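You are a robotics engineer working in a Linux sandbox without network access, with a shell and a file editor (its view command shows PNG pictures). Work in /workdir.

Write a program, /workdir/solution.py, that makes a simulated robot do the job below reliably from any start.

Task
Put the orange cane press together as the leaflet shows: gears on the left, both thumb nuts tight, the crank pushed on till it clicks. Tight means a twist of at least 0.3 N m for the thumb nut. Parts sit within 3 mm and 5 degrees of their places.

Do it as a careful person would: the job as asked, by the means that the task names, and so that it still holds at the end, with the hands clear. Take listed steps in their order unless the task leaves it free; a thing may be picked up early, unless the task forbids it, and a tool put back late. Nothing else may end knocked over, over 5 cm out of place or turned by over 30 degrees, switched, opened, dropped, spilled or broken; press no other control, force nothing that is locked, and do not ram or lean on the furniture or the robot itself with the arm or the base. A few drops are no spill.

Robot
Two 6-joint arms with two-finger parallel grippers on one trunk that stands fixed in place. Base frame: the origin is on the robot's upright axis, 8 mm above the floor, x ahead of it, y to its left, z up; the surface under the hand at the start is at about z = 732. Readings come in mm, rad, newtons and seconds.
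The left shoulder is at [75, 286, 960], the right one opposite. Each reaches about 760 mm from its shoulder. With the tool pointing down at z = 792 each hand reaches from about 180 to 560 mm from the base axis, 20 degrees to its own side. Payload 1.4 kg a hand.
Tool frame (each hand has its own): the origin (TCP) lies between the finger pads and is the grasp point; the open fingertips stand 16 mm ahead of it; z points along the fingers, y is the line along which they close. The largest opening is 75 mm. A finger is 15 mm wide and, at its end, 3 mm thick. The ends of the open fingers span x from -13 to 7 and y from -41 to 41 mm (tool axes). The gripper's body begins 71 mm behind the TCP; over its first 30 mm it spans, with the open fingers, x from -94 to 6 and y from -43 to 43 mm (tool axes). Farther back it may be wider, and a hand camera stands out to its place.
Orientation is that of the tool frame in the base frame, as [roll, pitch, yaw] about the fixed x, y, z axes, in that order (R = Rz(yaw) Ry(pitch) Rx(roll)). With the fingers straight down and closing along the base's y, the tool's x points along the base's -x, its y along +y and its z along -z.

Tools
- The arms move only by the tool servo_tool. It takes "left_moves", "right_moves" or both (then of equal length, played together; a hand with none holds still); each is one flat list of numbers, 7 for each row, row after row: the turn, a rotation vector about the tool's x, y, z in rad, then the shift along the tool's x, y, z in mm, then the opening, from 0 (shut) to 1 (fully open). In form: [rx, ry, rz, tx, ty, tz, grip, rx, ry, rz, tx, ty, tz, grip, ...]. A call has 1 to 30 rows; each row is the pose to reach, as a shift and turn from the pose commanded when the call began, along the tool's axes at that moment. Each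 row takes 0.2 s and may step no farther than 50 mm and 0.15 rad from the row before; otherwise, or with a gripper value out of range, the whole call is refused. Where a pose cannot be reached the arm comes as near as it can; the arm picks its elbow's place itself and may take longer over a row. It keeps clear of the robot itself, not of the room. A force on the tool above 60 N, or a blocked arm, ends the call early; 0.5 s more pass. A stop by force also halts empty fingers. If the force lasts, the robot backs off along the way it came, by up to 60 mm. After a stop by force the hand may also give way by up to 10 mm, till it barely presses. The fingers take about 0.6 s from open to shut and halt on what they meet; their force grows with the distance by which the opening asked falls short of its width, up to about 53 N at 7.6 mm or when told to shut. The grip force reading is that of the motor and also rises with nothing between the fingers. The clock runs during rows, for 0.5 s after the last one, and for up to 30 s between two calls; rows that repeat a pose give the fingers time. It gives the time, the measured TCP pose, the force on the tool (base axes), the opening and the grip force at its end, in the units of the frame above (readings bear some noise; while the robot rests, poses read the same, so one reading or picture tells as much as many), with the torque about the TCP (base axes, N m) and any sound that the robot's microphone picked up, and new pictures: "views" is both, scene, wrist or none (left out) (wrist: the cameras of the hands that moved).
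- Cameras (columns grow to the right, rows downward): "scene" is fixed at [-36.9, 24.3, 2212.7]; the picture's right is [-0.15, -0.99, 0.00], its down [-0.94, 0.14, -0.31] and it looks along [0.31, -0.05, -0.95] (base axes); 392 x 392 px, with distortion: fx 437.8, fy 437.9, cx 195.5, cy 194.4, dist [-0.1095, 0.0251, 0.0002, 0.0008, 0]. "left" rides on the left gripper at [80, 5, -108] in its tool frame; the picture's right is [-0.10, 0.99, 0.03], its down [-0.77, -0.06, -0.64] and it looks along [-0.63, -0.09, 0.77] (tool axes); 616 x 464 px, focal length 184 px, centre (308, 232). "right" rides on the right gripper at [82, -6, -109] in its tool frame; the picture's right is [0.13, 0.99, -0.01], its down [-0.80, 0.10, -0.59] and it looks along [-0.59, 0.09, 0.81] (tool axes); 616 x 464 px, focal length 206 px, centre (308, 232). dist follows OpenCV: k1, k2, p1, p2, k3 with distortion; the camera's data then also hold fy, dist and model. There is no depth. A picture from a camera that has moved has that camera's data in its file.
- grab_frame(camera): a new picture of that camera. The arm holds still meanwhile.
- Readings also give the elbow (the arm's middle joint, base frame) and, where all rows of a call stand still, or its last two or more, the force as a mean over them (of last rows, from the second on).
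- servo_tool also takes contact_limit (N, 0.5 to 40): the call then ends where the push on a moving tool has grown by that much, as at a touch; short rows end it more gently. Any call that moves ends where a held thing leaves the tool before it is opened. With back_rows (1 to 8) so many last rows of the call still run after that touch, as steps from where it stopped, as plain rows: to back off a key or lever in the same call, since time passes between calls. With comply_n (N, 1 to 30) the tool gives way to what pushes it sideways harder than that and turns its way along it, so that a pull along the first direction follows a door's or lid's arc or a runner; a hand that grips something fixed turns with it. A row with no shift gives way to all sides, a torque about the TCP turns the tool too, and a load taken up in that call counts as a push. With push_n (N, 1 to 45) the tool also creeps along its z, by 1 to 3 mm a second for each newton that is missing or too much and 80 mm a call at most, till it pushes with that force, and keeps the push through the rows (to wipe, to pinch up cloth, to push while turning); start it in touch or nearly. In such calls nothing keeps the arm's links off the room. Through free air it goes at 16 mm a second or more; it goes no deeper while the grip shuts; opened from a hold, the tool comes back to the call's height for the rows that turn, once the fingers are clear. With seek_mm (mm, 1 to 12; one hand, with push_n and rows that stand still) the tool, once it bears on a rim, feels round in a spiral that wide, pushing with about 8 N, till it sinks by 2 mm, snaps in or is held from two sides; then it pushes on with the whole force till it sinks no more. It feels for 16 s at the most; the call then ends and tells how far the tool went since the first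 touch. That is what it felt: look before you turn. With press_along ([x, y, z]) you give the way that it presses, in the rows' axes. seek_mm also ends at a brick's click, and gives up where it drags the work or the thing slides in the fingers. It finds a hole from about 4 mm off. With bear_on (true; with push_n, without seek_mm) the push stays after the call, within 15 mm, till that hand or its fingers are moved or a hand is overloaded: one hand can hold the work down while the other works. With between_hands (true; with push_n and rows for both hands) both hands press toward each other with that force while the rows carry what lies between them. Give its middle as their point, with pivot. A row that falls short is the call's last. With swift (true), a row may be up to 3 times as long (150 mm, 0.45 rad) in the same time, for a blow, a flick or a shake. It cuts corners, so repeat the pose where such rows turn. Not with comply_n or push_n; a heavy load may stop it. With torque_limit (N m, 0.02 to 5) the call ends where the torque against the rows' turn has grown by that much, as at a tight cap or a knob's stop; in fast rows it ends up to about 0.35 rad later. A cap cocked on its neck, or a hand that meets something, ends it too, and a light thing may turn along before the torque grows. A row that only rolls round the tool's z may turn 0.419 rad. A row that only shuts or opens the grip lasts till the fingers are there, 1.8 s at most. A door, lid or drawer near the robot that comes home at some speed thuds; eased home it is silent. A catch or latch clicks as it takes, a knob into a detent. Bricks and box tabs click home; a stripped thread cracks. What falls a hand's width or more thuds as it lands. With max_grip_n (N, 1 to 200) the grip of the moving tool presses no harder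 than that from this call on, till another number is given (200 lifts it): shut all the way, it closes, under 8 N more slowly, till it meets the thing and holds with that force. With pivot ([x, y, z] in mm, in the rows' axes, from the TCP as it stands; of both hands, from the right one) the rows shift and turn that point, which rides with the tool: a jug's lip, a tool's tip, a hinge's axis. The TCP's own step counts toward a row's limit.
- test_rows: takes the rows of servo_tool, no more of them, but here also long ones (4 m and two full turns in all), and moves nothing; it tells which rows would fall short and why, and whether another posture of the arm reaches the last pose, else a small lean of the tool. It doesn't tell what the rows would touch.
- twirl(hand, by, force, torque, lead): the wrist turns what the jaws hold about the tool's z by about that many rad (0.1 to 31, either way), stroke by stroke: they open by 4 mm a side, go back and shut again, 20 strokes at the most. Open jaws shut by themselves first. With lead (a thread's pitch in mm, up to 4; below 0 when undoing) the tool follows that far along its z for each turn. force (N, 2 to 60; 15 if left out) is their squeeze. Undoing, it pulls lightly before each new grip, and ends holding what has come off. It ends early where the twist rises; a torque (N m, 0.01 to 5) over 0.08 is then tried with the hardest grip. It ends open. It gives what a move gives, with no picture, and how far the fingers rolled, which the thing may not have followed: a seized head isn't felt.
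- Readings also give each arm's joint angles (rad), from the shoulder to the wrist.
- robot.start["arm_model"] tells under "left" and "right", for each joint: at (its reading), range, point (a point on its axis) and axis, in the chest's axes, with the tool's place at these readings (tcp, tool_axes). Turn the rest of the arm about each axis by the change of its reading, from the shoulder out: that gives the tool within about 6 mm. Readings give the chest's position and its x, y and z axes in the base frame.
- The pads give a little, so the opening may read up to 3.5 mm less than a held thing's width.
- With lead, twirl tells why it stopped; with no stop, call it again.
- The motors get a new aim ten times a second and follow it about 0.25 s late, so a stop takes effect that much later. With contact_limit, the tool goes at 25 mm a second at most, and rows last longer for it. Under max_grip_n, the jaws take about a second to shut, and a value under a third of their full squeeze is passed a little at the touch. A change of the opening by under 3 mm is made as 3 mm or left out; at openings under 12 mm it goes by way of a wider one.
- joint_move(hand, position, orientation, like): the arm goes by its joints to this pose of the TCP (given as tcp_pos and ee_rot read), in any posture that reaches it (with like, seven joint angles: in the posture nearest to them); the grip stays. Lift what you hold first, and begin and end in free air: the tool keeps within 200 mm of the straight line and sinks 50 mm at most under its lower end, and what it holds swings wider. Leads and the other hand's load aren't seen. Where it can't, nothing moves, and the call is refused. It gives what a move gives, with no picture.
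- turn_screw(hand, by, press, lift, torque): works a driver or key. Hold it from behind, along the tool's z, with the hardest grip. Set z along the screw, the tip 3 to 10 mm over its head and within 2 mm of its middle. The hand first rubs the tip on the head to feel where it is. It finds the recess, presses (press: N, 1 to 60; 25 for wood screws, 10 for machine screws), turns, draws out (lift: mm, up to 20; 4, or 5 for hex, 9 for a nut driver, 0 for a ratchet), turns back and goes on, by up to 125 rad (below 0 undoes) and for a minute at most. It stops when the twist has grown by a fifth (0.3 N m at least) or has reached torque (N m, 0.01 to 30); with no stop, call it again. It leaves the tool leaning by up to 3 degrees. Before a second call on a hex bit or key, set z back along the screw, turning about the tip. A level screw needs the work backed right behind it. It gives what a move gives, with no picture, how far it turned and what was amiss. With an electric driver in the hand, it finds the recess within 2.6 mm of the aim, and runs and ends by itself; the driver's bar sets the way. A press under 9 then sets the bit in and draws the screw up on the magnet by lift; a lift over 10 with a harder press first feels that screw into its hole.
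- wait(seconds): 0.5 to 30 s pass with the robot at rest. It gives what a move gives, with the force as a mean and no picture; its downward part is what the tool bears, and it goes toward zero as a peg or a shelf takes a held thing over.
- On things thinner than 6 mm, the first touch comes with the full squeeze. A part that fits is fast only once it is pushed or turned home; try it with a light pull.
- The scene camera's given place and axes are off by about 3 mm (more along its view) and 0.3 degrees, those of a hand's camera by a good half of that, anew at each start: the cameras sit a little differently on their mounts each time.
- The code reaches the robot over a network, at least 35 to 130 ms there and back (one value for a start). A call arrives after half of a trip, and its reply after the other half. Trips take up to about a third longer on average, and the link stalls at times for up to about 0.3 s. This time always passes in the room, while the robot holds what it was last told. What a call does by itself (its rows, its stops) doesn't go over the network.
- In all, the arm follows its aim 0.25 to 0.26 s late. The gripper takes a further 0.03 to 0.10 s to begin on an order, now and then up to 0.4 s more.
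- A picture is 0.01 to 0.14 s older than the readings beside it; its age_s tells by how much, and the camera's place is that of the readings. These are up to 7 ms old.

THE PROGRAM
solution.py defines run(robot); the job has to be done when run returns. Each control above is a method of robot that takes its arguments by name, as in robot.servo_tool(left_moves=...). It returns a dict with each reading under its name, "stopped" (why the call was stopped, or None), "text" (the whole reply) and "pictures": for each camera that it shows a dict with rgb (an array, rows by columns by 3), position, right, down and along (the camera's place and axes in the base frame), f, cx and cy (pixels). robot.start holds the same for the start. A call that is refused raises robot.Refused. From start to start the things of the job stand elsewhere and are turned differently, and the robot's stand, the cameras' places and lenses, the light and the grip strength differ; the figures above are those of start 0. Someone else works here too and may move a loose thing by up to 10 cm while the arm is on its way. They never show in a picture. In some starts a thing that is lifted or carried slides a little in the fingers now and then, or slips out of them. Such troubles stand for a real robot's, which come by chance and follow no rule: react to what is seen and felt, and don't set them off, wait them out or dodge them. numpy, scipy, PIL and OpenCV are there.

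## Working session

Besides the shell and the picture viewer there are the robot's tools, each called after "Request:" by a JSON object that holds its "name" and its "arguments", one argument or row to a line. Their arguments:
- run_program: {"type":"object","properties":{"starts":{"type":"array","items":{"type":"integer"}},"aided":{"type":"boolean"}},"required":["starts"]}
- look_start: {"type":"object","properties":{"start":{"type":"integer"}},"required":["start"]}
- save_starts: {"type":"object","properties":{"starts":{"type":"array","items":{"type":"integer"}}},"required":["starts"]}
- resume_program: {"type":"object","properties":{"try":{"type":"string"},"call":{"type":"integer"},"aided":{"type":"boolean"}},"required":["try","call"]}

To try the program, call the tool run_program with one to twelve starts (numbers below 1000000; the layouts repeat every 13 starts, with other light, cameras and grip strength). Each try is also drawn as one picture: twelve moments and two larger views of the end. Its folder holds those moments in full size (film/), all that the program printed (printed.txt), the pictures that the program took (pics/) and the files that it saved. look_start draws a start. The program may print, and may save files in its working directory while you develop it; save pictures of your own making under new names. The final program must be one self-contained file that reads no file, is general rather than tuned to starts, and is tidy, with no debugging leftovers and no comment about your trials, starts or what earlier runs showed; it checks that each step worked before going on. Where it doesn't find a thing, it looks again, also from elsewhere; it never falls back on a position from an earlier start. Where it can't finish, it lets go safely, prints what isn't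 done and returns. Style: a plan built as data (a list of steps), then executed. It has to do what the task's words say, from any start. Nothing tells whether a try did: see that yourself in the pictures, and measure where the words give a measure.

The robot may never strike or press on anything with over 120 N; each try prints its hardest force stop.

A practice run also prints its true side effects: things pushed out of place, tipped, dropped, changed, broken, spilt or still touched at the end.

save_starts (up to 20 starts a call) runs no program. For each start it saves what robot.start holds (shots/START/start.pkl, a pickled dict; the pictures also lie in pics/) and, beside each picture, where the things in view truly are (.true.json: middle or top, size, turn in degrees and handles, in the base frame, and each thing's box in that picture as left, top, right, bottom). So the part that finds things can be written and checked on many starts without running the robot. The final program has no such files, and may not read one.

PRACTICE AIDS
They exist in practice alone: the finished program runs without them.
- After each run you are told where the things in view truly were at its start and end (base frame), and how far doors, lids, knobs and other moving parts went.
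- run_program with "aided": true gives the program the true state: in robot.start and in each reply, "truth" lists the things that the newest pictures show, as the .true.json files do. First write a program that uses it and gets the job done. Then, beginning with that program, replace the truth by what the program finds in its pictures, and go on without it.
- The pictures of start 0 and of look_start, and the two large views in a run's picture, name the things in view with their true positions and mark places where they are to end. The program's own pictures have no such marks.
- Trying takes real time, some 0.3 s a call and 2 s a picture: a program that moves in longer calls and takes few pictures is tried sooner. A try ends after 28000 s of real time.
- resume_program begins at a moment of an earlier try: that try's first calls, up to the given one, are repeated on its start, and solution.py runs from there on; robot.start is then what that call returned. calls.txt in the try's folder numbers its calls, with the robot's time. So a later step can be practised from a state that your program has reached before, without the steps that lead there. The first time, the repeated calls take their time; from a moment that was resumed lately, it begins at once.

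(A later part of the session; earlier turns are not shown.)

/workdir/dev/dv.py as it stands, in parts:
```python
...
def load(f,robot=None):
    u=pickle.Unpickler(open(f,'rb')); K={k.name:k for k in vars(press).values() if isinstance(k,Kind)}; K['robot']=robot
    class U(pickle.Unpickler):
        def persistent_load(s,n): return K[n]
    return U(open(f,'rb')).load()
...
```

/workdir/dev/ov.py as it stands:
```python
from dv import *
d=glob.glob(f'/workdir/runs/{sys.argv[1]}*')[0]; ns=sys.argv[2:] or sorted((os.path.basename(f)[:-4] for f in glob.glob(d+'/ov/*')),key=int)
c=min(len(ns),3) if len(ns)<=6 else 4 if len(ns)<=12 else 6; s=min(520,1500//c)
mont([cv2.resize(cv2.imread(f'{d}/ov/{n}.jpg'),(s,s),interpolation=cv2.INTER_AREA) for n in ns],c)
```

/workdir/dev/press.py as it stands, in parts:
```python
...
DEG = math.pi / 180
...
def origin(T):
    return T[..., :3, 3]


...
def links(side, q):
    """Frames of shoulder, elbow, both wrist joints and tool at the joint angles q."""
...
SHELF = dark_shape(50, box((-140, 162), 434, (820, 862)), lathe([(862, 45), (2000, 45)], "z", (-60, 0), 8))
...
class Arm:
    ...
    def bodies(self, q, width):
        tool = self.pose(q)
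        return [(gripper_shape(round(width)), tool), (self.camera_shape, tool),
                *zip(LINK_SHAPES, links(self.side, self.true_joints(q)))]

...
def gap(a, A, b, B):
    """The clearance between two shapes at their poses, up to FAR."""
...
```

View /workdir/pics/m.png

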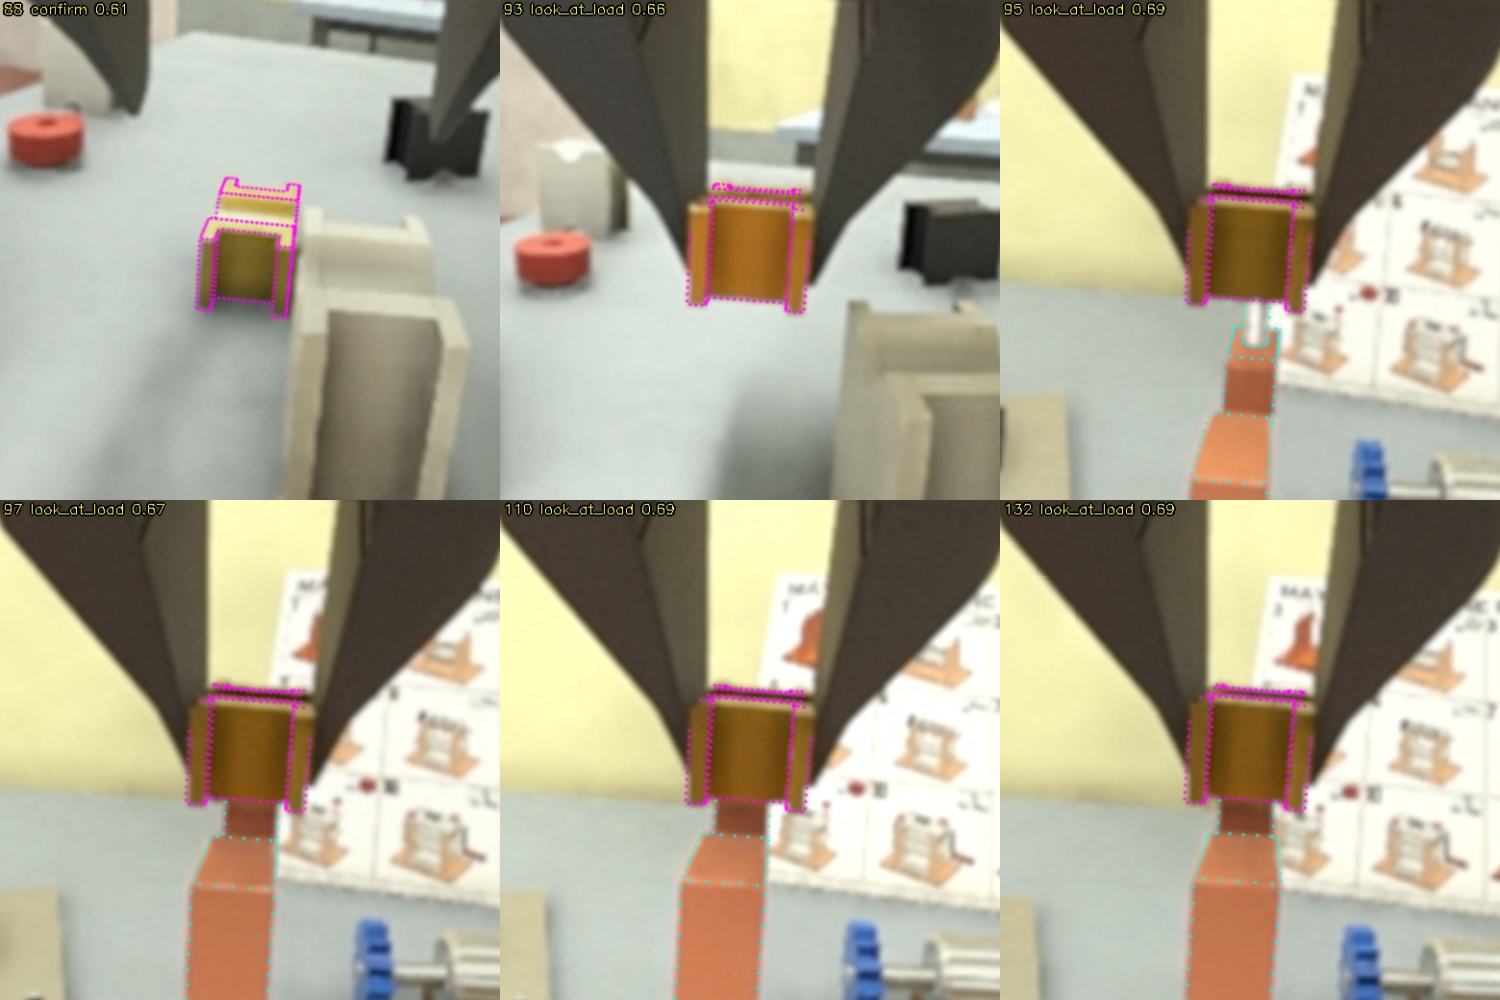

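```bash
cd /workdir; dev/lg 032_start142 | awk '/^\[145\] right/ {p=1} p' | head -32; cd dev; python3 - <<'E'
from dv import *
L,A=pickle.load(open('../runs/032_start142/L.pkl','rb'))
for n,name,k,o in L:
    if 145<n<240 and o.get('truth') and name=='grab_frame': 
        print(n,[(x.get('centre'),x.get('yaw'),x.get('tilt')) for x in o['truth'] if 'white' in x['name'] and abs(x['centre'][1]+41)>3])
for a in A:
    if 162<=a[0]<=166: print(a[0],a[1],'q',a[3]/DEG,'lead',(a[2]-a[3])/DEG,a[4],a[5])
L,A=pickle.load(open('../runs/032_start136/L.pkl','rb'))
for n,name,k,o in L:
    if 73<n<82: print(n,name,[l for l in o['text'].split('\n') if 'reach' in l or 'right_joint' in l or 'right_tcp' in l])
E
```

```text
[145] right white bearing t=298 cpu=41
 [145-145] best_grip right at [313 216 731] tilt 25
 [147] confirm 0.74 frame -1.00 moved [0.2 2.5 0.3 -0.1 0 -0.6] true [433.2 -104.4 729.9]
 [148-148] settle 0.8 [0.8 0.8 3.2 0.4 -0.3 0.1] F[-2 -4 1]
 [148-149] settle 1.0 [-1.3 -2 -0.6 -0.3 0.1 0] F[1 1 -1]
 [149-150] grip 0 -> 25.5
[151] right white bearing t=309 cpu=42
 [152] load 0.66 frame -1.00 moved [0.3 1.3 2.8 5.6 -2.3 0] true [433.5 -101.9 728.4]
 [153-153] weigh 0.66 +-0.23 F[3 1 -1]
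 [154] load 0.77 frame 0.76 moved [-0.9 0 0.7 0 -0.1 0] true [438.9 -100.6 727.9]
 [156] load 0.75 frame 0.78 moved [-0.5 0 0.3 0 0.1 0] true [439.8 -100.5 728.5]
 [156-162] settle 0.8 [-0.1 -0.3 -0.6 0.1 0.5 -0.1] F[-1 0 -2]
 depth 8.1 [-0.4 -0.4 -1.5]
 [164] !! stopped in row 6 (right hand): the force on the tool changed by as much as was asked; the commanded pose now lies on the row's line, as far along as the tool go
 [163-165] feel False off [1 0.4 56.8 -0.4 1.6 -0.1] F[-2 1 2]
 left 70.8
right white bearing: the white bearing did not go in
[166] right white bearing t=331 cpu=44
 [167] load 0.71 frame 0.77 moved [0.3 0 0.2 0 -0.8 0] true [437.7 -102.1 727.3]
 [168-168] weigh 0.65 +-0.23 F[-3 -1 -2]
 [169] load 0.76 frame 0.74 moved [-0.3 0 0.2 -0.1 0.1 0.1] true [438.6 -100.7 727.9]
 [171] load 0.75 frame 0.79 moved [-0.2 0 0 0 0.4 0.1] true [439.3 -101.1 728.8]
 [171-173] settle 1.0 [-0.3 0.4 -0.4 0 0.1 0] F[1 1 0]
 depth 7.1 [-0.3 -0.5 -0.6]
 [175] !! stopped in row 7 (right hand): the force on the tool changed by as much as was asked; the commanded pose now lies on the row's line, as far along as the tool go
 [174-176] feel False off [0.5 0.4 56.1 -0.5 1 0] F[-1 0 2]
 left 70.4
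right white bearing: the white bearing did not go in
[177] right white bearing t=345 cpu=45
 [178] load 0.75 frame 0.21 moved [0.7 0 0.1 0 -1.6 0] true [439.3 -99.1 726.1]
 [179-179] weigh 0.74 +-0.22 F[-4 -1 -2]
 [180] load 0.75 frame 0.76 moved [0.1 0 0.1 0 -0.4 0] true [440.6 -99.9 728.1]
147 [([314.0, 219.0, 754.0], -26.0, 0)]
152 [([309.0, 208.0, 808.0], -26.0, 0)]
154 [([434.0, -159.0, 940.0], -93.0, 6)]
156 [([436.0, -159.0, 914.0], -93.0, 6)]
167 [([440.0, -158.0, 956.0], -93.0, 3)]
169 [([432.0, -160.0, 941.0], -93.0, 6)]
171 [([433.0, -160.0, 911.0], -93.0, 6)]
178 [([443.0, -156.0, 940.0], -93.0, 3)]
180 [([436.0, -159.0, 941.0], -93.0, 6)]
182 [([436.0, -160.0, 912.0], -93.0, 6)]
188 [([444.0, -156.0, 952.0], -93.0, 3)]
190 [([437.0, -160.0, 944.0], -93.0, 5)]
192 [([435.0, -160.0, 911.0], -93.0, 6)]
199 [([437.0, -159.0, 899.0], -93.0, 7)]
201 [([435.0, -161.0, 956.0], -93.0, 5)]
203 [([435.0, -161.0, 912.0], -93.0, 7)]
210 [([434.0, -161.0, 939.0], -93.0, 8)]
212 [([436.0, -161.0, 940.0], -93.0, 7)]
214 [([435.0, -161.0, 911.0], -93.0, 7)]
220 [([437.0, -159.0, 905.0], -93.0, 8)]
222 [([436.0, -158.0, 945.0], -93.0, 5)]
224 [([436.0, -159.0, 913.0], -93.0, 7)]
230 [([437.0, -159.0, 905.0], -93.0, 8)]
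232 [([435.0, -158.0, 949.0], -93.0, 5)]
234 [([434.0, -160.0, 910.0], -93.0, 6)]
162 right q [21.59 19.35 94.59 46.52 96.42 23.87] lead [ 0.01 -0.55 -0.03 -0.52  0.02 -0.03] [-0.9 -0.1 -2.1] [-0.01 -0.02 -0.03]
163 right q [21.61 21.38 94.76 46.01 96.5  23.81] lead [-0.07  0.88 -0.22  0.08 -0.08  0.04] [-0.4 -0.4 -1.5] [ 0.02 -0.01  0.  ]
165 right q [21.71 21.14 95.8  44.78 96.57 23.95] lead [ 0.03  0.02 -0.01 -0.01  0.01  0.03] [-1.5  0.7  2.1] [ 0.   -0.24 -0.04]
166 right q [22.03 16.19 88.98 51.8  97.03 24.01] lead [ 0.07  0.04 -0.85  1.52 -0.04 -0.27] [-0.3 -0.5 -2.5] [-0.02 -0.07 -0.01]
74 servo_tool ['right_tcp_pos: [241.4, 32.1, 819.6]', 'right_joint angles: [0.881, 0.648, 0.0, 1.67, 1.0, 0.894, -1.845]']
75 grab_frame []
76 servo_tool ['right_tcp_pos: [222.3, 41.8, 774.2]', 'right_joint angles: [0.937, 0.719, 0.0, 1.756, 0.801, 0.888, -1.791]', "right hand out of reach, approached as far as the arm can: row 7 (row 7: the arm would meet the robot's body; short by 7.0 mm and 0.017 rad)"]
77 joint_move ['right_tcp_pos: [222.7, 41.4, 774.4]', 'right_joint angles: [0.935, 0.717, 0.0, 1.756, 0.801, 0.888, -1.792]']
78 servo_tool ['right_tcp_pos: [237.5, 35.9, 825.4]', 'right_joint angles: [0.895, 0.644, 0.0, 1.653, 1.023, 0.89, -1.852]']
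79 grab_frame []
80 servo_tool ['right_tcp_pos: [224.3, 46.3, 776.2]', 'right_joint angles: [0.941, 0.712, 0.0, 1.754, 0.784, 0.888, -1.77]', "right hand out of reach, approached as far as the arm can: row 7 (row 7: the arm would meet the robot's body; short by 5.0 mm and 0.0 rad)"]
81 joint_move ['right_tcp_pos: [224.8, 45.9, 775.6]', 'right_joint angles: [0.939, 0.714, 0.0, 1.754, 0.784, 0.888, -1.772]']
```

```bash
cd /workdir; python3 dev/ov.py 032_start142 147 152 154 156 167 171; cat src/p3_*.py
```

```text
# --------------------------------------------------------------------------------------- vision

def ramp(values, no, yes):
    """-1 at `no` and before it, +1 at `yes` and beyond it."""
    return np.clip((values - no) / (yes - no), 0, 1) * 2 - 1


def sample(image, uv):
    """The image's values at the places uv (rows of pixel pairs); zero outside of it."""
    return cv2.remap(image, np.clip(uv, -9, 9999).astype(np.float32), None, cv2.INTER_LINEAR)


class View:
    """One picture with its lens. `pose` is a function, as the camera's place is learnt over time."""

    def __init__(self, picture, pose, unknowns, blockers):
        self.rgb, self.pose, self.unknowns, self.blockers = picture["rgb"], pose, unknowns, blockers
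        self.focal = np.array([picture["f"], picture.get("fy", picture["f"])])
        self.centre = np.array([picture["cx"], picture["cy"]]) - 0.5
        self.distortion = picture.get("dist")
        self.size = self.rgb.shape[:2]
        fine = cv2.resize(np.sqrt(self.rgb.astype(np.float32) + 8) * 16, None, fx=2, fy=2, interpolation=cv2.INTER_CUBIC)
        self.fine = fine = cv2.GaussianBlur(fine, (0, 0), 1.0)
        gx, gy = cv2.Sobel(fine, -1, 1, 0, scale=0.25), cv2.Sobel(fine, -1, 0, 1, scale=0.25)
        self.tensor = np.dstack([(gx * gx - gy * gy).mean(2), 2 * (gx * gy).mean(2)])
        self.grain = math.sqrt(np.median(norm(self.tensor[::7, ::7])))
        self.faint = 2.0 + 2.5 * self.grain
        self.edge_maps, self.colour_maps = {}, {}

    def project(self, points):
        p = points[..., :2] / np.maximum(points[..., 2:], 1)
        if self.distortion is not None:
            k1, k2, p1, p2, k3 = self.distortion
            x, y = p[..., 0], p[..., 1]
            r = np.minimum(x * x + y * y, 1.5)
            gain = 1 + r * (k1 + r * (k2 + r * k3))
            p = np.stack([x * gain + 2 * p1 * x * y + p2 * (r + 2 * x * x),
                          y * gain + 2 * p2 * x * y + p1 * (r + 2 * y * y)], -1)
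        return p * self.focal + self.centre

    def contains(self, uv):
        return ((uv > 2) & (uv < np.array(self.size[::-1]) - 3)).all(-1)

    def cover(self, bodies):
        """The pixels that these (shape, pose) pairs fill."""
        mask = np.zeros(self.size, np.uint8)
        to_camera = inv(self.pose())
        for shape, T in bodies:
            for hull in shape.hulls:
                points = apply(to_camera @ T, hull.points)
                ahead, behind = points[points[:, 2] >= 5], points[points[:, 2] < 5, None]
                cuts = ahead + (behind - ahead) * (5 - ahead[:, 2:]) / (behind - ahead)[..., 2:]
                if len(ahead):
                    uv = self.project(np.vstack([ahead, cuts.reshape(-1, 3)]))
                    cv2.fillConvexPoly(mask, cv2.convexHull(np.clip(uv, -2e4, 2e4).round().astype(np.int32)), 1)
        return mask

    def learn_colours(self, table):
        """Rates each pixel for each colour, against the grey of the pixels that should be table."""
        level = np.log(cv2.GaussianBlur(self.rgb.astype(np.float32), (0, 0), 0.6) + 10)
        small, table = level[2::4, 2::4], table[2::4, 2::4] > 0
        if table.sum() < 50:
            table = small.mean(2) > np.median(small)
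        warmth = small[..., 0] - small[..., 2]
        table &= np.abs(warmth - np.percentile(warmth[table], 30, method="nearest")) < 0.12
        local = np.median(small[table], 0)
        for limit, reach in ((0.5, 14), (0.2, 7)):
            weight = (table & (np.abs((small - local).mean(2)) < limit)).astype(np.float32)
            total, share = (cv2.GaussianBlur(a, (0, 0), reach) for a in (weight[..., None] * small, weight))
            local = (total + 0.01 * local) / (share[..., None] + 0.01)
        r, g, b = np.moveaxis(level - cv2.resize(local, self.size[::-1]), 2, 0)
        light = (r + g + b) / 3
        warm, red = ramp(r - b, 0.25, 0.6), ramp((r - g) / np.maximum(r - b, 0.1), 0.5, 0.7)
        tint = np.maximum(np.abs(r - b), np.abs(r - g))
        rough = np.sqrt(cv2.resize(norm(self.tensor), self.size[::-1], interpolation=cv2.INTER_AREA)) / self.faint
        maps = {"warm": warm, "red": np.minimum(warm, red), "yellow": np.minimum(warm, -red),
                "green": ramp(g - np.maximum(r, b), 0.05, 0.25), "blue": ramp(b - np.maximum(r, g), 0.1, 0.35),
                "dark": np.minimum(ramp(light, -0.25, -0.6), ramp(tint, 0.9, 0.5)),
                "white": np.min([ramp(light, -0.9, -0.45), ramp(tint, 0.7, 0.35),
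                                 np.maximum(ramp(light, -0.1, 0.25), ramp(r - b, -0.04, 0.09))], 0),
                "print": ramp(cv2.GaussianBlur(rough, (0, 0), 3), 0.6, 1.6),
                "table": np.min([ramp(np.abs(light), 0.3, 0.08), ramp(tint, 0.25, 0.08), ramp(rough, 2.0, 0.8)], 0)}
        self.colour_maps = {name: np.round(127 * (rating + 1)).astype(np.uint8) for name, rating in maps.items()}

    def colour(self, name, uv):
        return sample(self.colour_maps[name], uv) / 127 - 1

    def edge_map(self, blur):
        """Thinned edges as vectors of twice their normal's angle, spread over `blur` pixels."""
        if blur not in self.edge_maps:
            tensor = cv2.resize(self.tensor, self.size[::-1], interpolation=cv2.INTER_AREA)
            power = norm(tensor) + 1e-6
            thinned = tensor * ((power / cv2.dilate(power, np.ones((3, 3))))**2 / (power + self.faint**2))[..., None]
            self.edge_maps[blur] = cv2.GaussianBlur(thinned, (0, 0), blur) * math.hypot(1.1, 1.5 * blur)
        return self.edge_maps[blur]

    def edge_pixels(self, C, edges):
        """Places, unit normals and lengths in the picture of edge pieces with the pose C in the camera."""
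        uv = self.project(apply(C, edges[:, 0]))
        along = self.project(apply(C, edges[:, 0] + 0.1 * edges[:, 1])) - uv
        return uv, unit(along[:, ::-1] * (-1, 1)), 10 * norm(along)

    def nearest_edges(self, uv, normals, reach):
        """Distance to the likeliest edge along each normal, and how clear that edge is (0 to 1)."""
        steps = np.arange(-reach - 1, reach + 1.01, 0.5)
        across = (uv[:, None] + steps[:, None] * normals[:, None]) * 2 + 0.5
        profile = np.mean([sample(self.fine, across + normals[:, None, ::-1] * (k, -k)) for k in np.linspace(-4.8, 4.8, 5)], 0)
        parallel = np.maximum((unit(sample(self.tensor, across[:, 1:-1])) * doubled(normals)[:, None]).sum(2), 0)
        strength = norm(profile[:, 2:] - profile[:, :-2]) / math.sqrt(3)
        before, at, after, steps = strength[:, :-2], strength[:, 1:-1], strength[:, 2:], steps[2:-2]
        clear = ((at >= before) & (at > after)) * parallel[:, 1:-1]**2 * at**2 / (at**2 + (0.6 + self.grain)**2)
        best = np.arange(len(uv)), (clear * at**0.3 * np.exp(-(steps / reach)**2)).argmax(1)
        before, at, after, clear = before[best], at[best], after[best], clear[best]
        return steps[best[1]] + 0.25 * (clear > 0) * (before - after) / np.minimum(before - 2 * at + after, -1e-6), clear


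def doubled(normals):
    return np.stack([normals[..., 0]**2 - normals[..., 1]**2, 2 * normals[..., 0] * normals[..., 1]], -1)


def in_sight(eye, points, bodies):
    """Which points no body hides from the eye. Bodies are (shape, pose, margin)."""
    free = np.ones(len(points), bool)
    rays, lengths = unit(points - eye), norm(points - eye)
    for shape, T, margin in bodies:
        middle = apply(T, [shape.centre])[0] - eye
        passing = norm(middle - np.clip(rays @ middle, 0, lengths)[:, None] * rays)
        i = np.flatnonzero(free & (passing < 1.1 * shape.radius + 2 * margin))
        if len(i):
            local = apply(inv(T), np.vstack([eye, points[i]]))
            free[i] = ~shape.hides(local[0], local[1:], margin)
    return free


class Outline:
    """What a view should show of a shape near one pose. It rates poses near that one."""

    def __init__(self, view, shape, C, bodies=(), most=150, open_pixels=None):
        self.view, self.open_pixels = view, open_pixels
        eye = origin(inv(C))
        edges, (points, squarely, colours) = shape.edges_seen(eye, most), shape.faces_seen(eye, 80)
        _, normals, lengths = view.edge_pixels(C, edges)
        shown, tinted = (in_sight(np.zeros(3), apply(C, p), bodies) & (apply(C, p)[:, 2] > 20) for p in (edges[:, 0], points))
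        lengths = np.minimum(lengths, 3 * np.median(lengths)) * edges[:, 4, 2] if len(edges) else lengths
        self.edges, self.normals = edges[shown], doubled(normals[shown])
        self.edge_weights = lengths[shown] / (lengths.sum() + 1e-9)
        self.points, self.colours = points[tinted], colours[tinted]
        self.point_weights = squarely[tinted] / (squarely.sum() + 1e-9)
        self.pixels_per_mm = view.focal[0] / max(30, apply(C, [shape.centre])[0, 2])

    def usable(self, uv):
        return self.view.contains(uv) * (1 if self.open_pixels is None else sample(self.open_pixels, uv))

    def share(self, C):
        """The part of the outline that is in sight."""
        if len(self.edges) < 8:
            return 0.0
        return float(self.usable(self.view.project(apply(C[None], self.edges[:, 0])))[0] @ self.edge_weights)

    def rate(self, poses, blur):
        """Evidence for each pose in the camera: about 1 if all fits, below 0 if little does."""
        if len(self.edges) < 8:
            return np.zeros(len(poses))
        uv = self.view.project(apply(poses, self.edges[:, 0]))
        match = np.clip((sample(self.view.edge_map(blur), uv) * self.normals).sum(2), 0, 1)
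        return ((1.6 * match - 0.2) * self.usable(uv)) @ self.edge_weights + 0.5 * self.rate_colours(poses, 0.3)

    def rate_colours(self, poses, par):
        rating = np.zeros(len(poses))
        for name in np.unique(self.colours):
            uv = self.view.project(apply(poses, self.points[self.colours == name]))
            rating += ((self.view.colour(name, uv) - par) * self.usable(uv)) @ self.point_weights[self.colours == name]
        return rating

    def verdict(self, C):
        """The part of the outline that lies right on edges, less a share for wrong colours."""
        view = self.view
        uv, normals, _ = view.edge_pixels(C, self.edges)
        offsets, clear = view.nearest_edges(uv, normals, 1.5)
        slack = self.edges[:, 4, 1] * self.pixels_per_mm
        met = (clear * np.exp(-offsets**2 / (1.6 + 2 * slack**2)) * self.usable(uv[None])[0]) @ self.edge_weights
        return (met + 0.3 * min(self.rate_colours(C[None], 0)[0], 0)) / (self.share(C) + 0.03)


def blur_for(pixels):
    return 4 if pixels > 9 else 2 if pixels > 3 else 1


def search(rate, covariance, reach, count=300):
    """The twist with the best rating, found by drawing from a Gaussian that narrows round the best.

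    `rate` takes twists and their scatter in mm; `reach` turns rad into mm.
    """
    random = np.random.default_rng(0)
    root = np.linalg.cholesky(covariance + 1e-12 * np.eye(6))
    scatter = norm(norm(root) * np.repeat([1, reach / 2], 3))
    draws = np.vstack([np.zeros(6), 1.3 * random.normal(size=(2 * count, 6))])
    for width in (0.5, 0.3, 0.17, 0.1, 0.05):
        merit = rate(draws @ root.T, 2 * width * scatter) - 0.004 * norm(draws)**2
        best = draws[np.argsort(-merit)[:max(2, int(count * width / 8))]]
        draws = np.vstack([best, best[random.integers(len(best), size=count)] + width * random.normal(size=(count, 6))])
    return root @ best[0]


def fit_edges(view, edges, C, start, prior, reaches=(3, 3, 2, 2, 1.5, 1.5)):
    """Refines a twist and a change of scale on the edges; gives them with their covariance."""
    def posed(v):
        return C @ twist(v[:6]) @ scaling(1 + v[6])

    v, stiffness = start, inv(prior)
    for reach in reaches:
        uv, normals, lengths = view.edge_pixels(posed(v), edges)
        offsets, clear = view.nearest_edges(uv, normals, reach)
        moved = view.project(apply(np.array([posed(v + 1e-5 * e) for e in np.eye(7)]), edges[:, 0]))
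        slope = ((moved - uv) * normals).sum(2) / 1e-5
        slack = edges[:, 4, 1] * view.focal[0] / apply(posed(v), edges[:, 0])[:, 2]
        weights = clear * view.contains(uv) * np.minimum(lengths, 6) / 8 / ((0.15 * reach + 0.2)**2 + slack**2)
        weights /= 1 + offsets**2 / ((0.3 * reach)**2 + slack**2)
        covariance = inv(stiffness + slope * weights @ slope.T)
        v = v + covariance @ (slope @ (weights * offsets) - stiffness @ v)
    return v, covariance
```

View /workdir/pics/m.png

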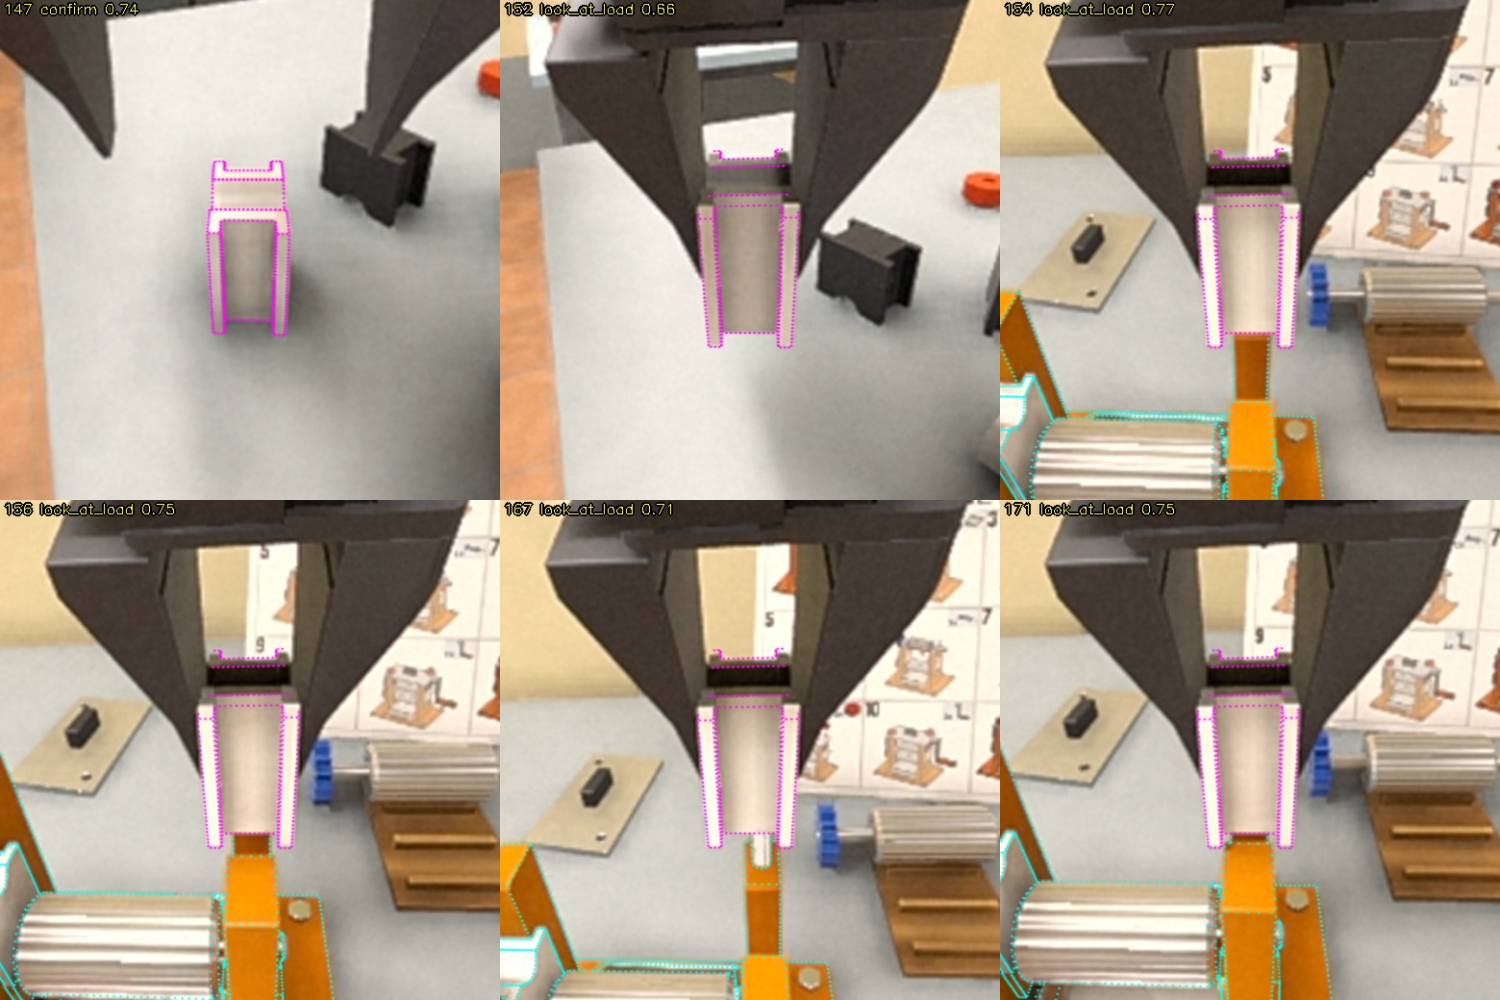

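```bash
cd /workdir; grep -E '^\[|^[a-z]' runs/032_start142/log.txt | awk '/^\[343\]/ {p=1} p' | head -20 | cut -c1-100; dev/lg 032_start142 | awk '/^\[835\]/ {p=1} p' | head -34; cd dev; python3 - <<'E'
from dv import *
w,i,n=load(f'../runs/032_start136/s73.pkl'); h=w.hands[1]
for q in ([0.937,0.719,1.756,0.801,0.888,-1.791],[0.941, 0.712, 1.754, 0.784, 0.888, -1.77]):
    q=np.array(q); print([round(float(gap(s,T,SHELF,np.eye(4))),1) for s,T in h.bodies(q,43)], [origin(T).round() for T in links('right',q)])
E
```

```text
[343] right black bearing t=584 cpu=65
[357] right black bearing t=608 cpu=66
right black bearing: the black bearing did not find its way in
[591] right black bearing t=894 cpu=75
right black bearing: the black bearing did not go in
[625] right black bearing t=936 cpu=77
[833] right black bearing t=1189 cpu=84
[835] top plate t=1191 cpu=85
[841] top plate t=1206 cpu=87
[852] top plate t=1226 cpu=88
top plate: the top plate did not go in
[886] top plate t=1273 cpu=90
top plate: the top plate is not seen in the fingers
[951] top plate t=1348 cpu=93
top plate: there is no place to put the top plate
[952] top plate t=1348 cpu=94
top plate: there is no place to put the top plate
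[953] top plate t=1348 cpu=95
top plate: there is no place to put the top plate
[835] top plate t=1191 cpu=85
 [837] confirm 0.70 frame 0.54 moved [-0.5 -1.1 -0.3 -0.1 0.2 -0.1] true [437.6 -96.5 730.9]
 [837-838] feel True off [5.3 5 4.8 -0.1 -0.7 0.1] F[-3 2 1]
 [841] confirm 0.29 frame 0.62 moved [0 0 0 0 0 0] true [493.5 -122.7 730.9]
 [841] tried 0.73 frame 0.62 moved [-0.7 0.3 0 0 0 0.3] true [435.2 -96.8 730.6]
[841] top plate t=1206 cpu=87
 [841-841] best_grip left at [690 -7 730] tilt 50
 [843] confirm 0.75 frame -1.00 moved [-3.1 0.4 -0.3 0 0.1 0] true [438.1 -97.3 730.9]
 [844-848] settle 1.6 [-1.6 1.2 -6.6 -0.8 -0.1 -0.6] F[-1 0 -1]
 [848-850] settle 0.4 [-0.2 0.2 0 -0.6 -0.9 -0.3] F[1 -1 0]
 [850-851] grip 0 -> 16.3
[852] top plate t=1226 cpu=88
 [853] load 0.64 frame -1.00 moved [0.7 0.1 -2.3 0.2 -0.2 0.1] true [438.2 -94.1 728]
 [854-854] weigh 5.61 +-0.34 F[5 0 -3]
 [855] load 0.64 frame 0.64 moved [0.1 0.3 0.3 0 -0.2 0.3] true [436.9 -101.7 729]
 [857] load 0.64 frame 0.69 moved [0 0.1 0 0.1 0 0.1] true [436.6 -101.7 729]
 [857-865] settle 36.9 [2 20.3 0.9 4.5 5.2 2] F[-2 6 -3]
 [866] load 0.65 frame 0.67 moved [0 0 0 0.1 0 0.1] true [436.7 -101.1 728.9]
 [866-874] settle 35.2 [1.8 19.4 -7.7 7 7.1 1.9] F[-5 10 -5]
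 [875] load 0.61 frame 0.60 moved [0.1 0.3 0.4 -0.2 -0.1 0.2] true [436.8 -101.9 728.4]
 [875-883] settle 16.8 [3.3 9.2 3.5 7.7 3.2 1] F[-4 11 -3]
 depth 4.2 [-3.9 13.1 2.1]
 [884-885] feel True off [16.2 12.8 21.7 -4.1 -0.1 0.7] F[2 9 2]
 left 17.2
top plate: the top plate did not go in
[886] top plate t=1273 cpu=90
 [887] load 0.26 frame 0.61 moved [0 0 0 0 0 0] true [437.4 -96.1 726.6]
 [887] load 0.81 frame 0.61 moved [0 1.4 20.9 -0.2 0.4 0.7] true [437.1 -97.6 705.7]
 [888-888] weigh 5.76 +-0.25 F[4 4 -2]
 [889] load 0.71 frame 0.56 moved [0 -0.4 1 -0.5 0 -0.1] true [435 -100.3 704.4]
 [891] load 0.60 frame 0.57 moved [-0.2 0.4 0.2 -0.2 0.4 -0.3] true [435.7 -100.4 705.2]
 [891-899] settle 26.5 [11.1 14.6 16.6 -1.2 1.8 1.8] F[-1 11 2]
 [900] load 0.73 frame 0.59 moved [-0.2 0.2 -0.9 0.7 0 -0.3] true [435.6 -100.7 705.8]
 [900-908] settle 25.1 [11.2 13.8 15.1 -1.4 4.5 1.5] F[-4 16 5]
[9.6, 25.0, 25.0, 25.0, 25.0] [array([  72., -284.,  960.]), array([ 175., -144., 1159.]), array([ 292.,   16., 1003.]), array([287.,   8., 930.]), array([222.,  42., 774.])]
[10.1, 25.0, 25.0, 25.0, 25.0] [array([  72., -284.,  960.]), array([ 173., -144., 1160.]), array([ 291.,   17., 1006.]), array([286.,  11., 933.]), array([224.,  46., 776.])]
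```

```bash
cd /workdir; dev/lg 032_start142 | awk '/^\[343\]/ {p=1} p' | head -24; python3 dev/ov.py 032_start142 843 853 855 857 866 887; cd dev; python3 - <<'E'
from dv import *
L,A=pickle.load(open('../runs/032_start142/L.pkl','rb'))
for n,name,k,o in L:
    if 840<n<890 and o.get('truth') and name=='grab_frame': 
        print(n,[(x.get('centre'),x.get('yaw'),x.get('tilt')) for x in o['truth'] if 'plate' in x['name']])
for a in A:
    if 360<=a[0]<=372 or 852<=a[0]<=862: print(a[0],a[1],'q',a[3]/DEG,'lead',(a[2]-a[3])/DEG,a[4])
for a in A:
    if a[0] in (344,350,356,361,370,590,836,850,854,856): print(a[0],(a[7]/DEG).ravel())
E
```

```text
[343] right black bearing t=584 cpu=65
 [343-343] best_grip left at [393 245 731] tilt 50
 [345] confirm 0.72 frame 0.63 moved [-0.7 -2.4 0 0 0 0.3] true [432.7 -99.1 729.8]
 [346-350] settle 1.0 [0.9 1.3 -1.6 -0.7 2 -1.3] F[-1 0 0]
 [350-355] settle 1.6 [-0.4 3 -2.1 -1.1 2.2 -1.9] F[-1 0 0]
 [355-356] grip 0 -> 25.5
[357] right black bearing t=608 cpu=66
 [358] load 0.51 frame 0.55 moved [0.3 -2.2 1.1 -1.1 -0.4 -0.3] true [431.5 -100.6 728.3]
 [360-360] weigh -0.12 +-0.18 F[-1 1 0]
 [361] load 0.59 frame 0.64 moved [1.2 0 0.1 0.3 -1.3 -0.2] true [434.6 -99.6 729.2]
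 [363] load 0.58 frame 0.64 moved [0.4 0.1 -0.2 0.1 0.5 0] true [434.3 -99.8 728.4]
 [363-371] settle 4.3 [2.3 -1.9 -10.9 -4 -1.8 -1] F[4 -5 0]
 [372] load 0.55 frame 0.69 moved [0.4 -0.1 0 0.1 0.1 -0.2] true [434.6 -99.6 728.4]
 [372-380] settle 2.3 [-1.2 0.9 -3.8 -3.8 -4.1 -1.4] F[2 -3 3]
 [381] load 0.55 frame 0.65 moved [-0.3 -0.1 -0.3 0.1 0.8 -0.2] true [434 -99.9 729.6]
 [381-389] settle 2.0 [-1 0.4 -4 -3.6 -3.3 -1.2] F[1 -2 0]
 depth 0.6 [-1.6 1.3 2.6]
 [392] load 0.55 frame 0.64 moved [0.1 0 0.1 0 -0.1 0] true [433.9 -99.9 729.6]
 [392-400] settle 5.7 [-1.1 2.6 -4.2 -1.5 0.7 -0.6] F[0 1 -1]
 [401] load 0.55 frame 0.67 moved [-0.2 -0.1 -0.1 -0.1 0.6 -0.1] true [432.9 -100.4 730.1]
 [401-409] settle 4.3 [-0.8 1.9 -4.6 -1.9 1 -0.5] F[2 -2 -1]
 [410] load 0.52 frame 0.66 moved [0.5 0 0.5 0.1 -1.9 0] true [433.9 -99.6 729.1]
 [410-418] settle 1.4 [0.2 -0.3 0.2 -2.6 -1.4 -0.6] F[1 -3 0]
 depth 0.7 [-1.5 2.1 2.9]
841 [([693.0, 3.0, 746.0], 168.0, 0)]
843 [([693.0, 3.0, 746.0], 168.0, 0)]
853 [([655.0, 13.0, 768.0], 168.0, 5)]
855 [([441.0, -81.0, 924.0], 90.0, 5)]
857 [([441.0, -81.0, 923.0], 90.0, 5)]
866 [([443.0, -81.0, 930.0], 89.0, 8)]
875 [([443.0, -82.0, 921.0], 89.0, 11)]
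887 [([442.0, -90.0, 931.0], 90.0, 25)]
889 [([449.0, -86.0, 923.0], 88.0, 19)]
360 left q [ 60.15  52.47  43.84  50.53 130.44  45.01] lead [ 0.72  2.5  -3.77  1.61  0.68  0.2 ] [-0.8  1.3 -0.1]
362 left q [ 60.01  54.02  47.04  47.79 130.28  45.62] lead [ 0.41 -0.79 -1.26  0.2  -0.03  0.63] [ 0.9 -2.9  0.8]
364 left q [ 59.8   54.06  48.02  45.44 129.36  46.01] lead [ 0.41 -0.24 -1.44  1.86  0.5   0.51] [ 2.  -4.7  1.5]
365 left q [ 59.6   52.57  51.32  42.9  129.46  45.92] lead [ 0.39  0.39 -3.17  3.21 -0.08  0.47] [ 1.9 -3.2  0.4]
366 left q [ 59.62  51.3   53.59  41.39 129.32  45.61] lead [ 0.43  0.39 -2.14  2.08  0.16  0.48] [ 0.5 -0.7 -0.4]
367 left q [ 59.63  50.7   54.95  40.09 129.37  45.86] lead [ 0.55  0.07 -1.23  1.69 -0.03  0.5 ] [ 0.3 -1.  -0.8]
368 left q [ 59.62  50.58  56.3   37.92 129.47  45.5 ] lead [ 0.73 -0.38 -1.22  2.58 -0.08  0.64] [ 3.3 -5.3  1. ]
369 left q [ 59.71  50.12  57.61  36.62 129.44  45.08] lead [ 0.83 -0.61 -1.18  2.5   0.05  0.6 ] [ 2.  -3.7  0.3]
370 left q [ 59.87  49.43  59.09  35.28 129.47  45.12] lead [ 0.78 -0.64 -1.35  2.77 -0.01  0.35] [ 3.5 -3.5 -1.4]
371 left q [ 59.83  48.57  61.13  33.27 129.35  44.85] lead [ 0.8  -0.56 -1.91  3.58 -0.02  0.45] [ 3.5 -5.   0.4]
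852 left q [ 29.47  68.56  51.2   15.06 104.13  10.92] lead [ 1.29 -4.08 -0.03 -1.64  1.61  1.27] [ 5.2 -2.8 -4.8]
854 left q [ 35.86  39.54  66.7   43.77  53.53 -44.31] lead [ 2.02 -3.22 -0.29 -2.28 -3.23  0.33] [ 4.9 -0.5 -2.8]
856 left q [ 35.66  39.64  67.05  43.1   52.89 -44.29] lead [ 1.5  -1.18  0.23 -7.86 -4.41  0.48] [ 1.9  3.  -1.2]
858 left q [ 35.59  39.7   66.84  43.29  52.87 -44.69] lead [ 1.37 -1.4  -2.36 -5.4  -4.21  0.28] [-2.5  3.5 -3.4]
859 left q [ 35.57  40.4   65.03  44.95  52.74 -44.62] lead [ 1.46 -1.62 -1.27 -6.69 -4.51  0.31] [-2.2  4.6 -3.8]
860 left q [ 35.55  40.75  64.    45.9   52.58 -44.6 ] lead [ 1.61 -1.08 -1.87 -6.1  -4.66  0.33] [-4.3  6.1 -5.6]
861 left q [ 35.53  41.38  62.52  47.25  52.47 -44.47] lead [ 1.76 -1.07 -1.47 -6.66 -4.87  0.21] [-2.   5.4 -4.5]
862 left q [ 35.51  42.12  61.02  48.63  52.36 -44.56] lead [ 1.92 -0.96 -1.35 -6.84 -5.05  0.33] [-2.2  6.2 -2.9]
344 [-0.45 -1.4  -1.17 -0.48 -0.52 -0.5   0.66  1.15  1.1   0.71  0.58  0.68]
350 [-0.45 -1.7  -1.17 -0.78 -0.95 -0.5   1.47  1.15  1.4   0.71  0.58  1.28]
356 [ 0.35 -2.42 -1.17 -2.34 -1.21  0.3   1.48  0.36  2.46  0.71  0.44  1.78]
370 [-0.25 -1.4  -1.27 -0.73 -0.35 -0.02  1.72  0.95  1.44  1.56  0.5   1.2 ]
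590 [-0.45 -1.5  -3.98  0.84  0.13  0.38  1.59  1.97  0.6   1.5   1.59  1.29]
836 [-0.45 -1.22 -1.7  -0.41 -0.49 -0.34  0.63  1.28  1.07  0.84  0.79  0.66]
850 [-0.45 -1.22 -1.54 -0.13 -0.28 -0.18  1.52  1.22  1.08  1.34  0.45  1.23]
854 [-0.45 -1.24 -1.26 -0.43 -0.24 -0.39  0.99  1.18  1.09  1.    0.48  0.83]
856 [-0.45 -1.24 -1.08 -0.58 -0.42 -0.5   0.68  1.17  1.1   0.82  0.5   0.68]
```

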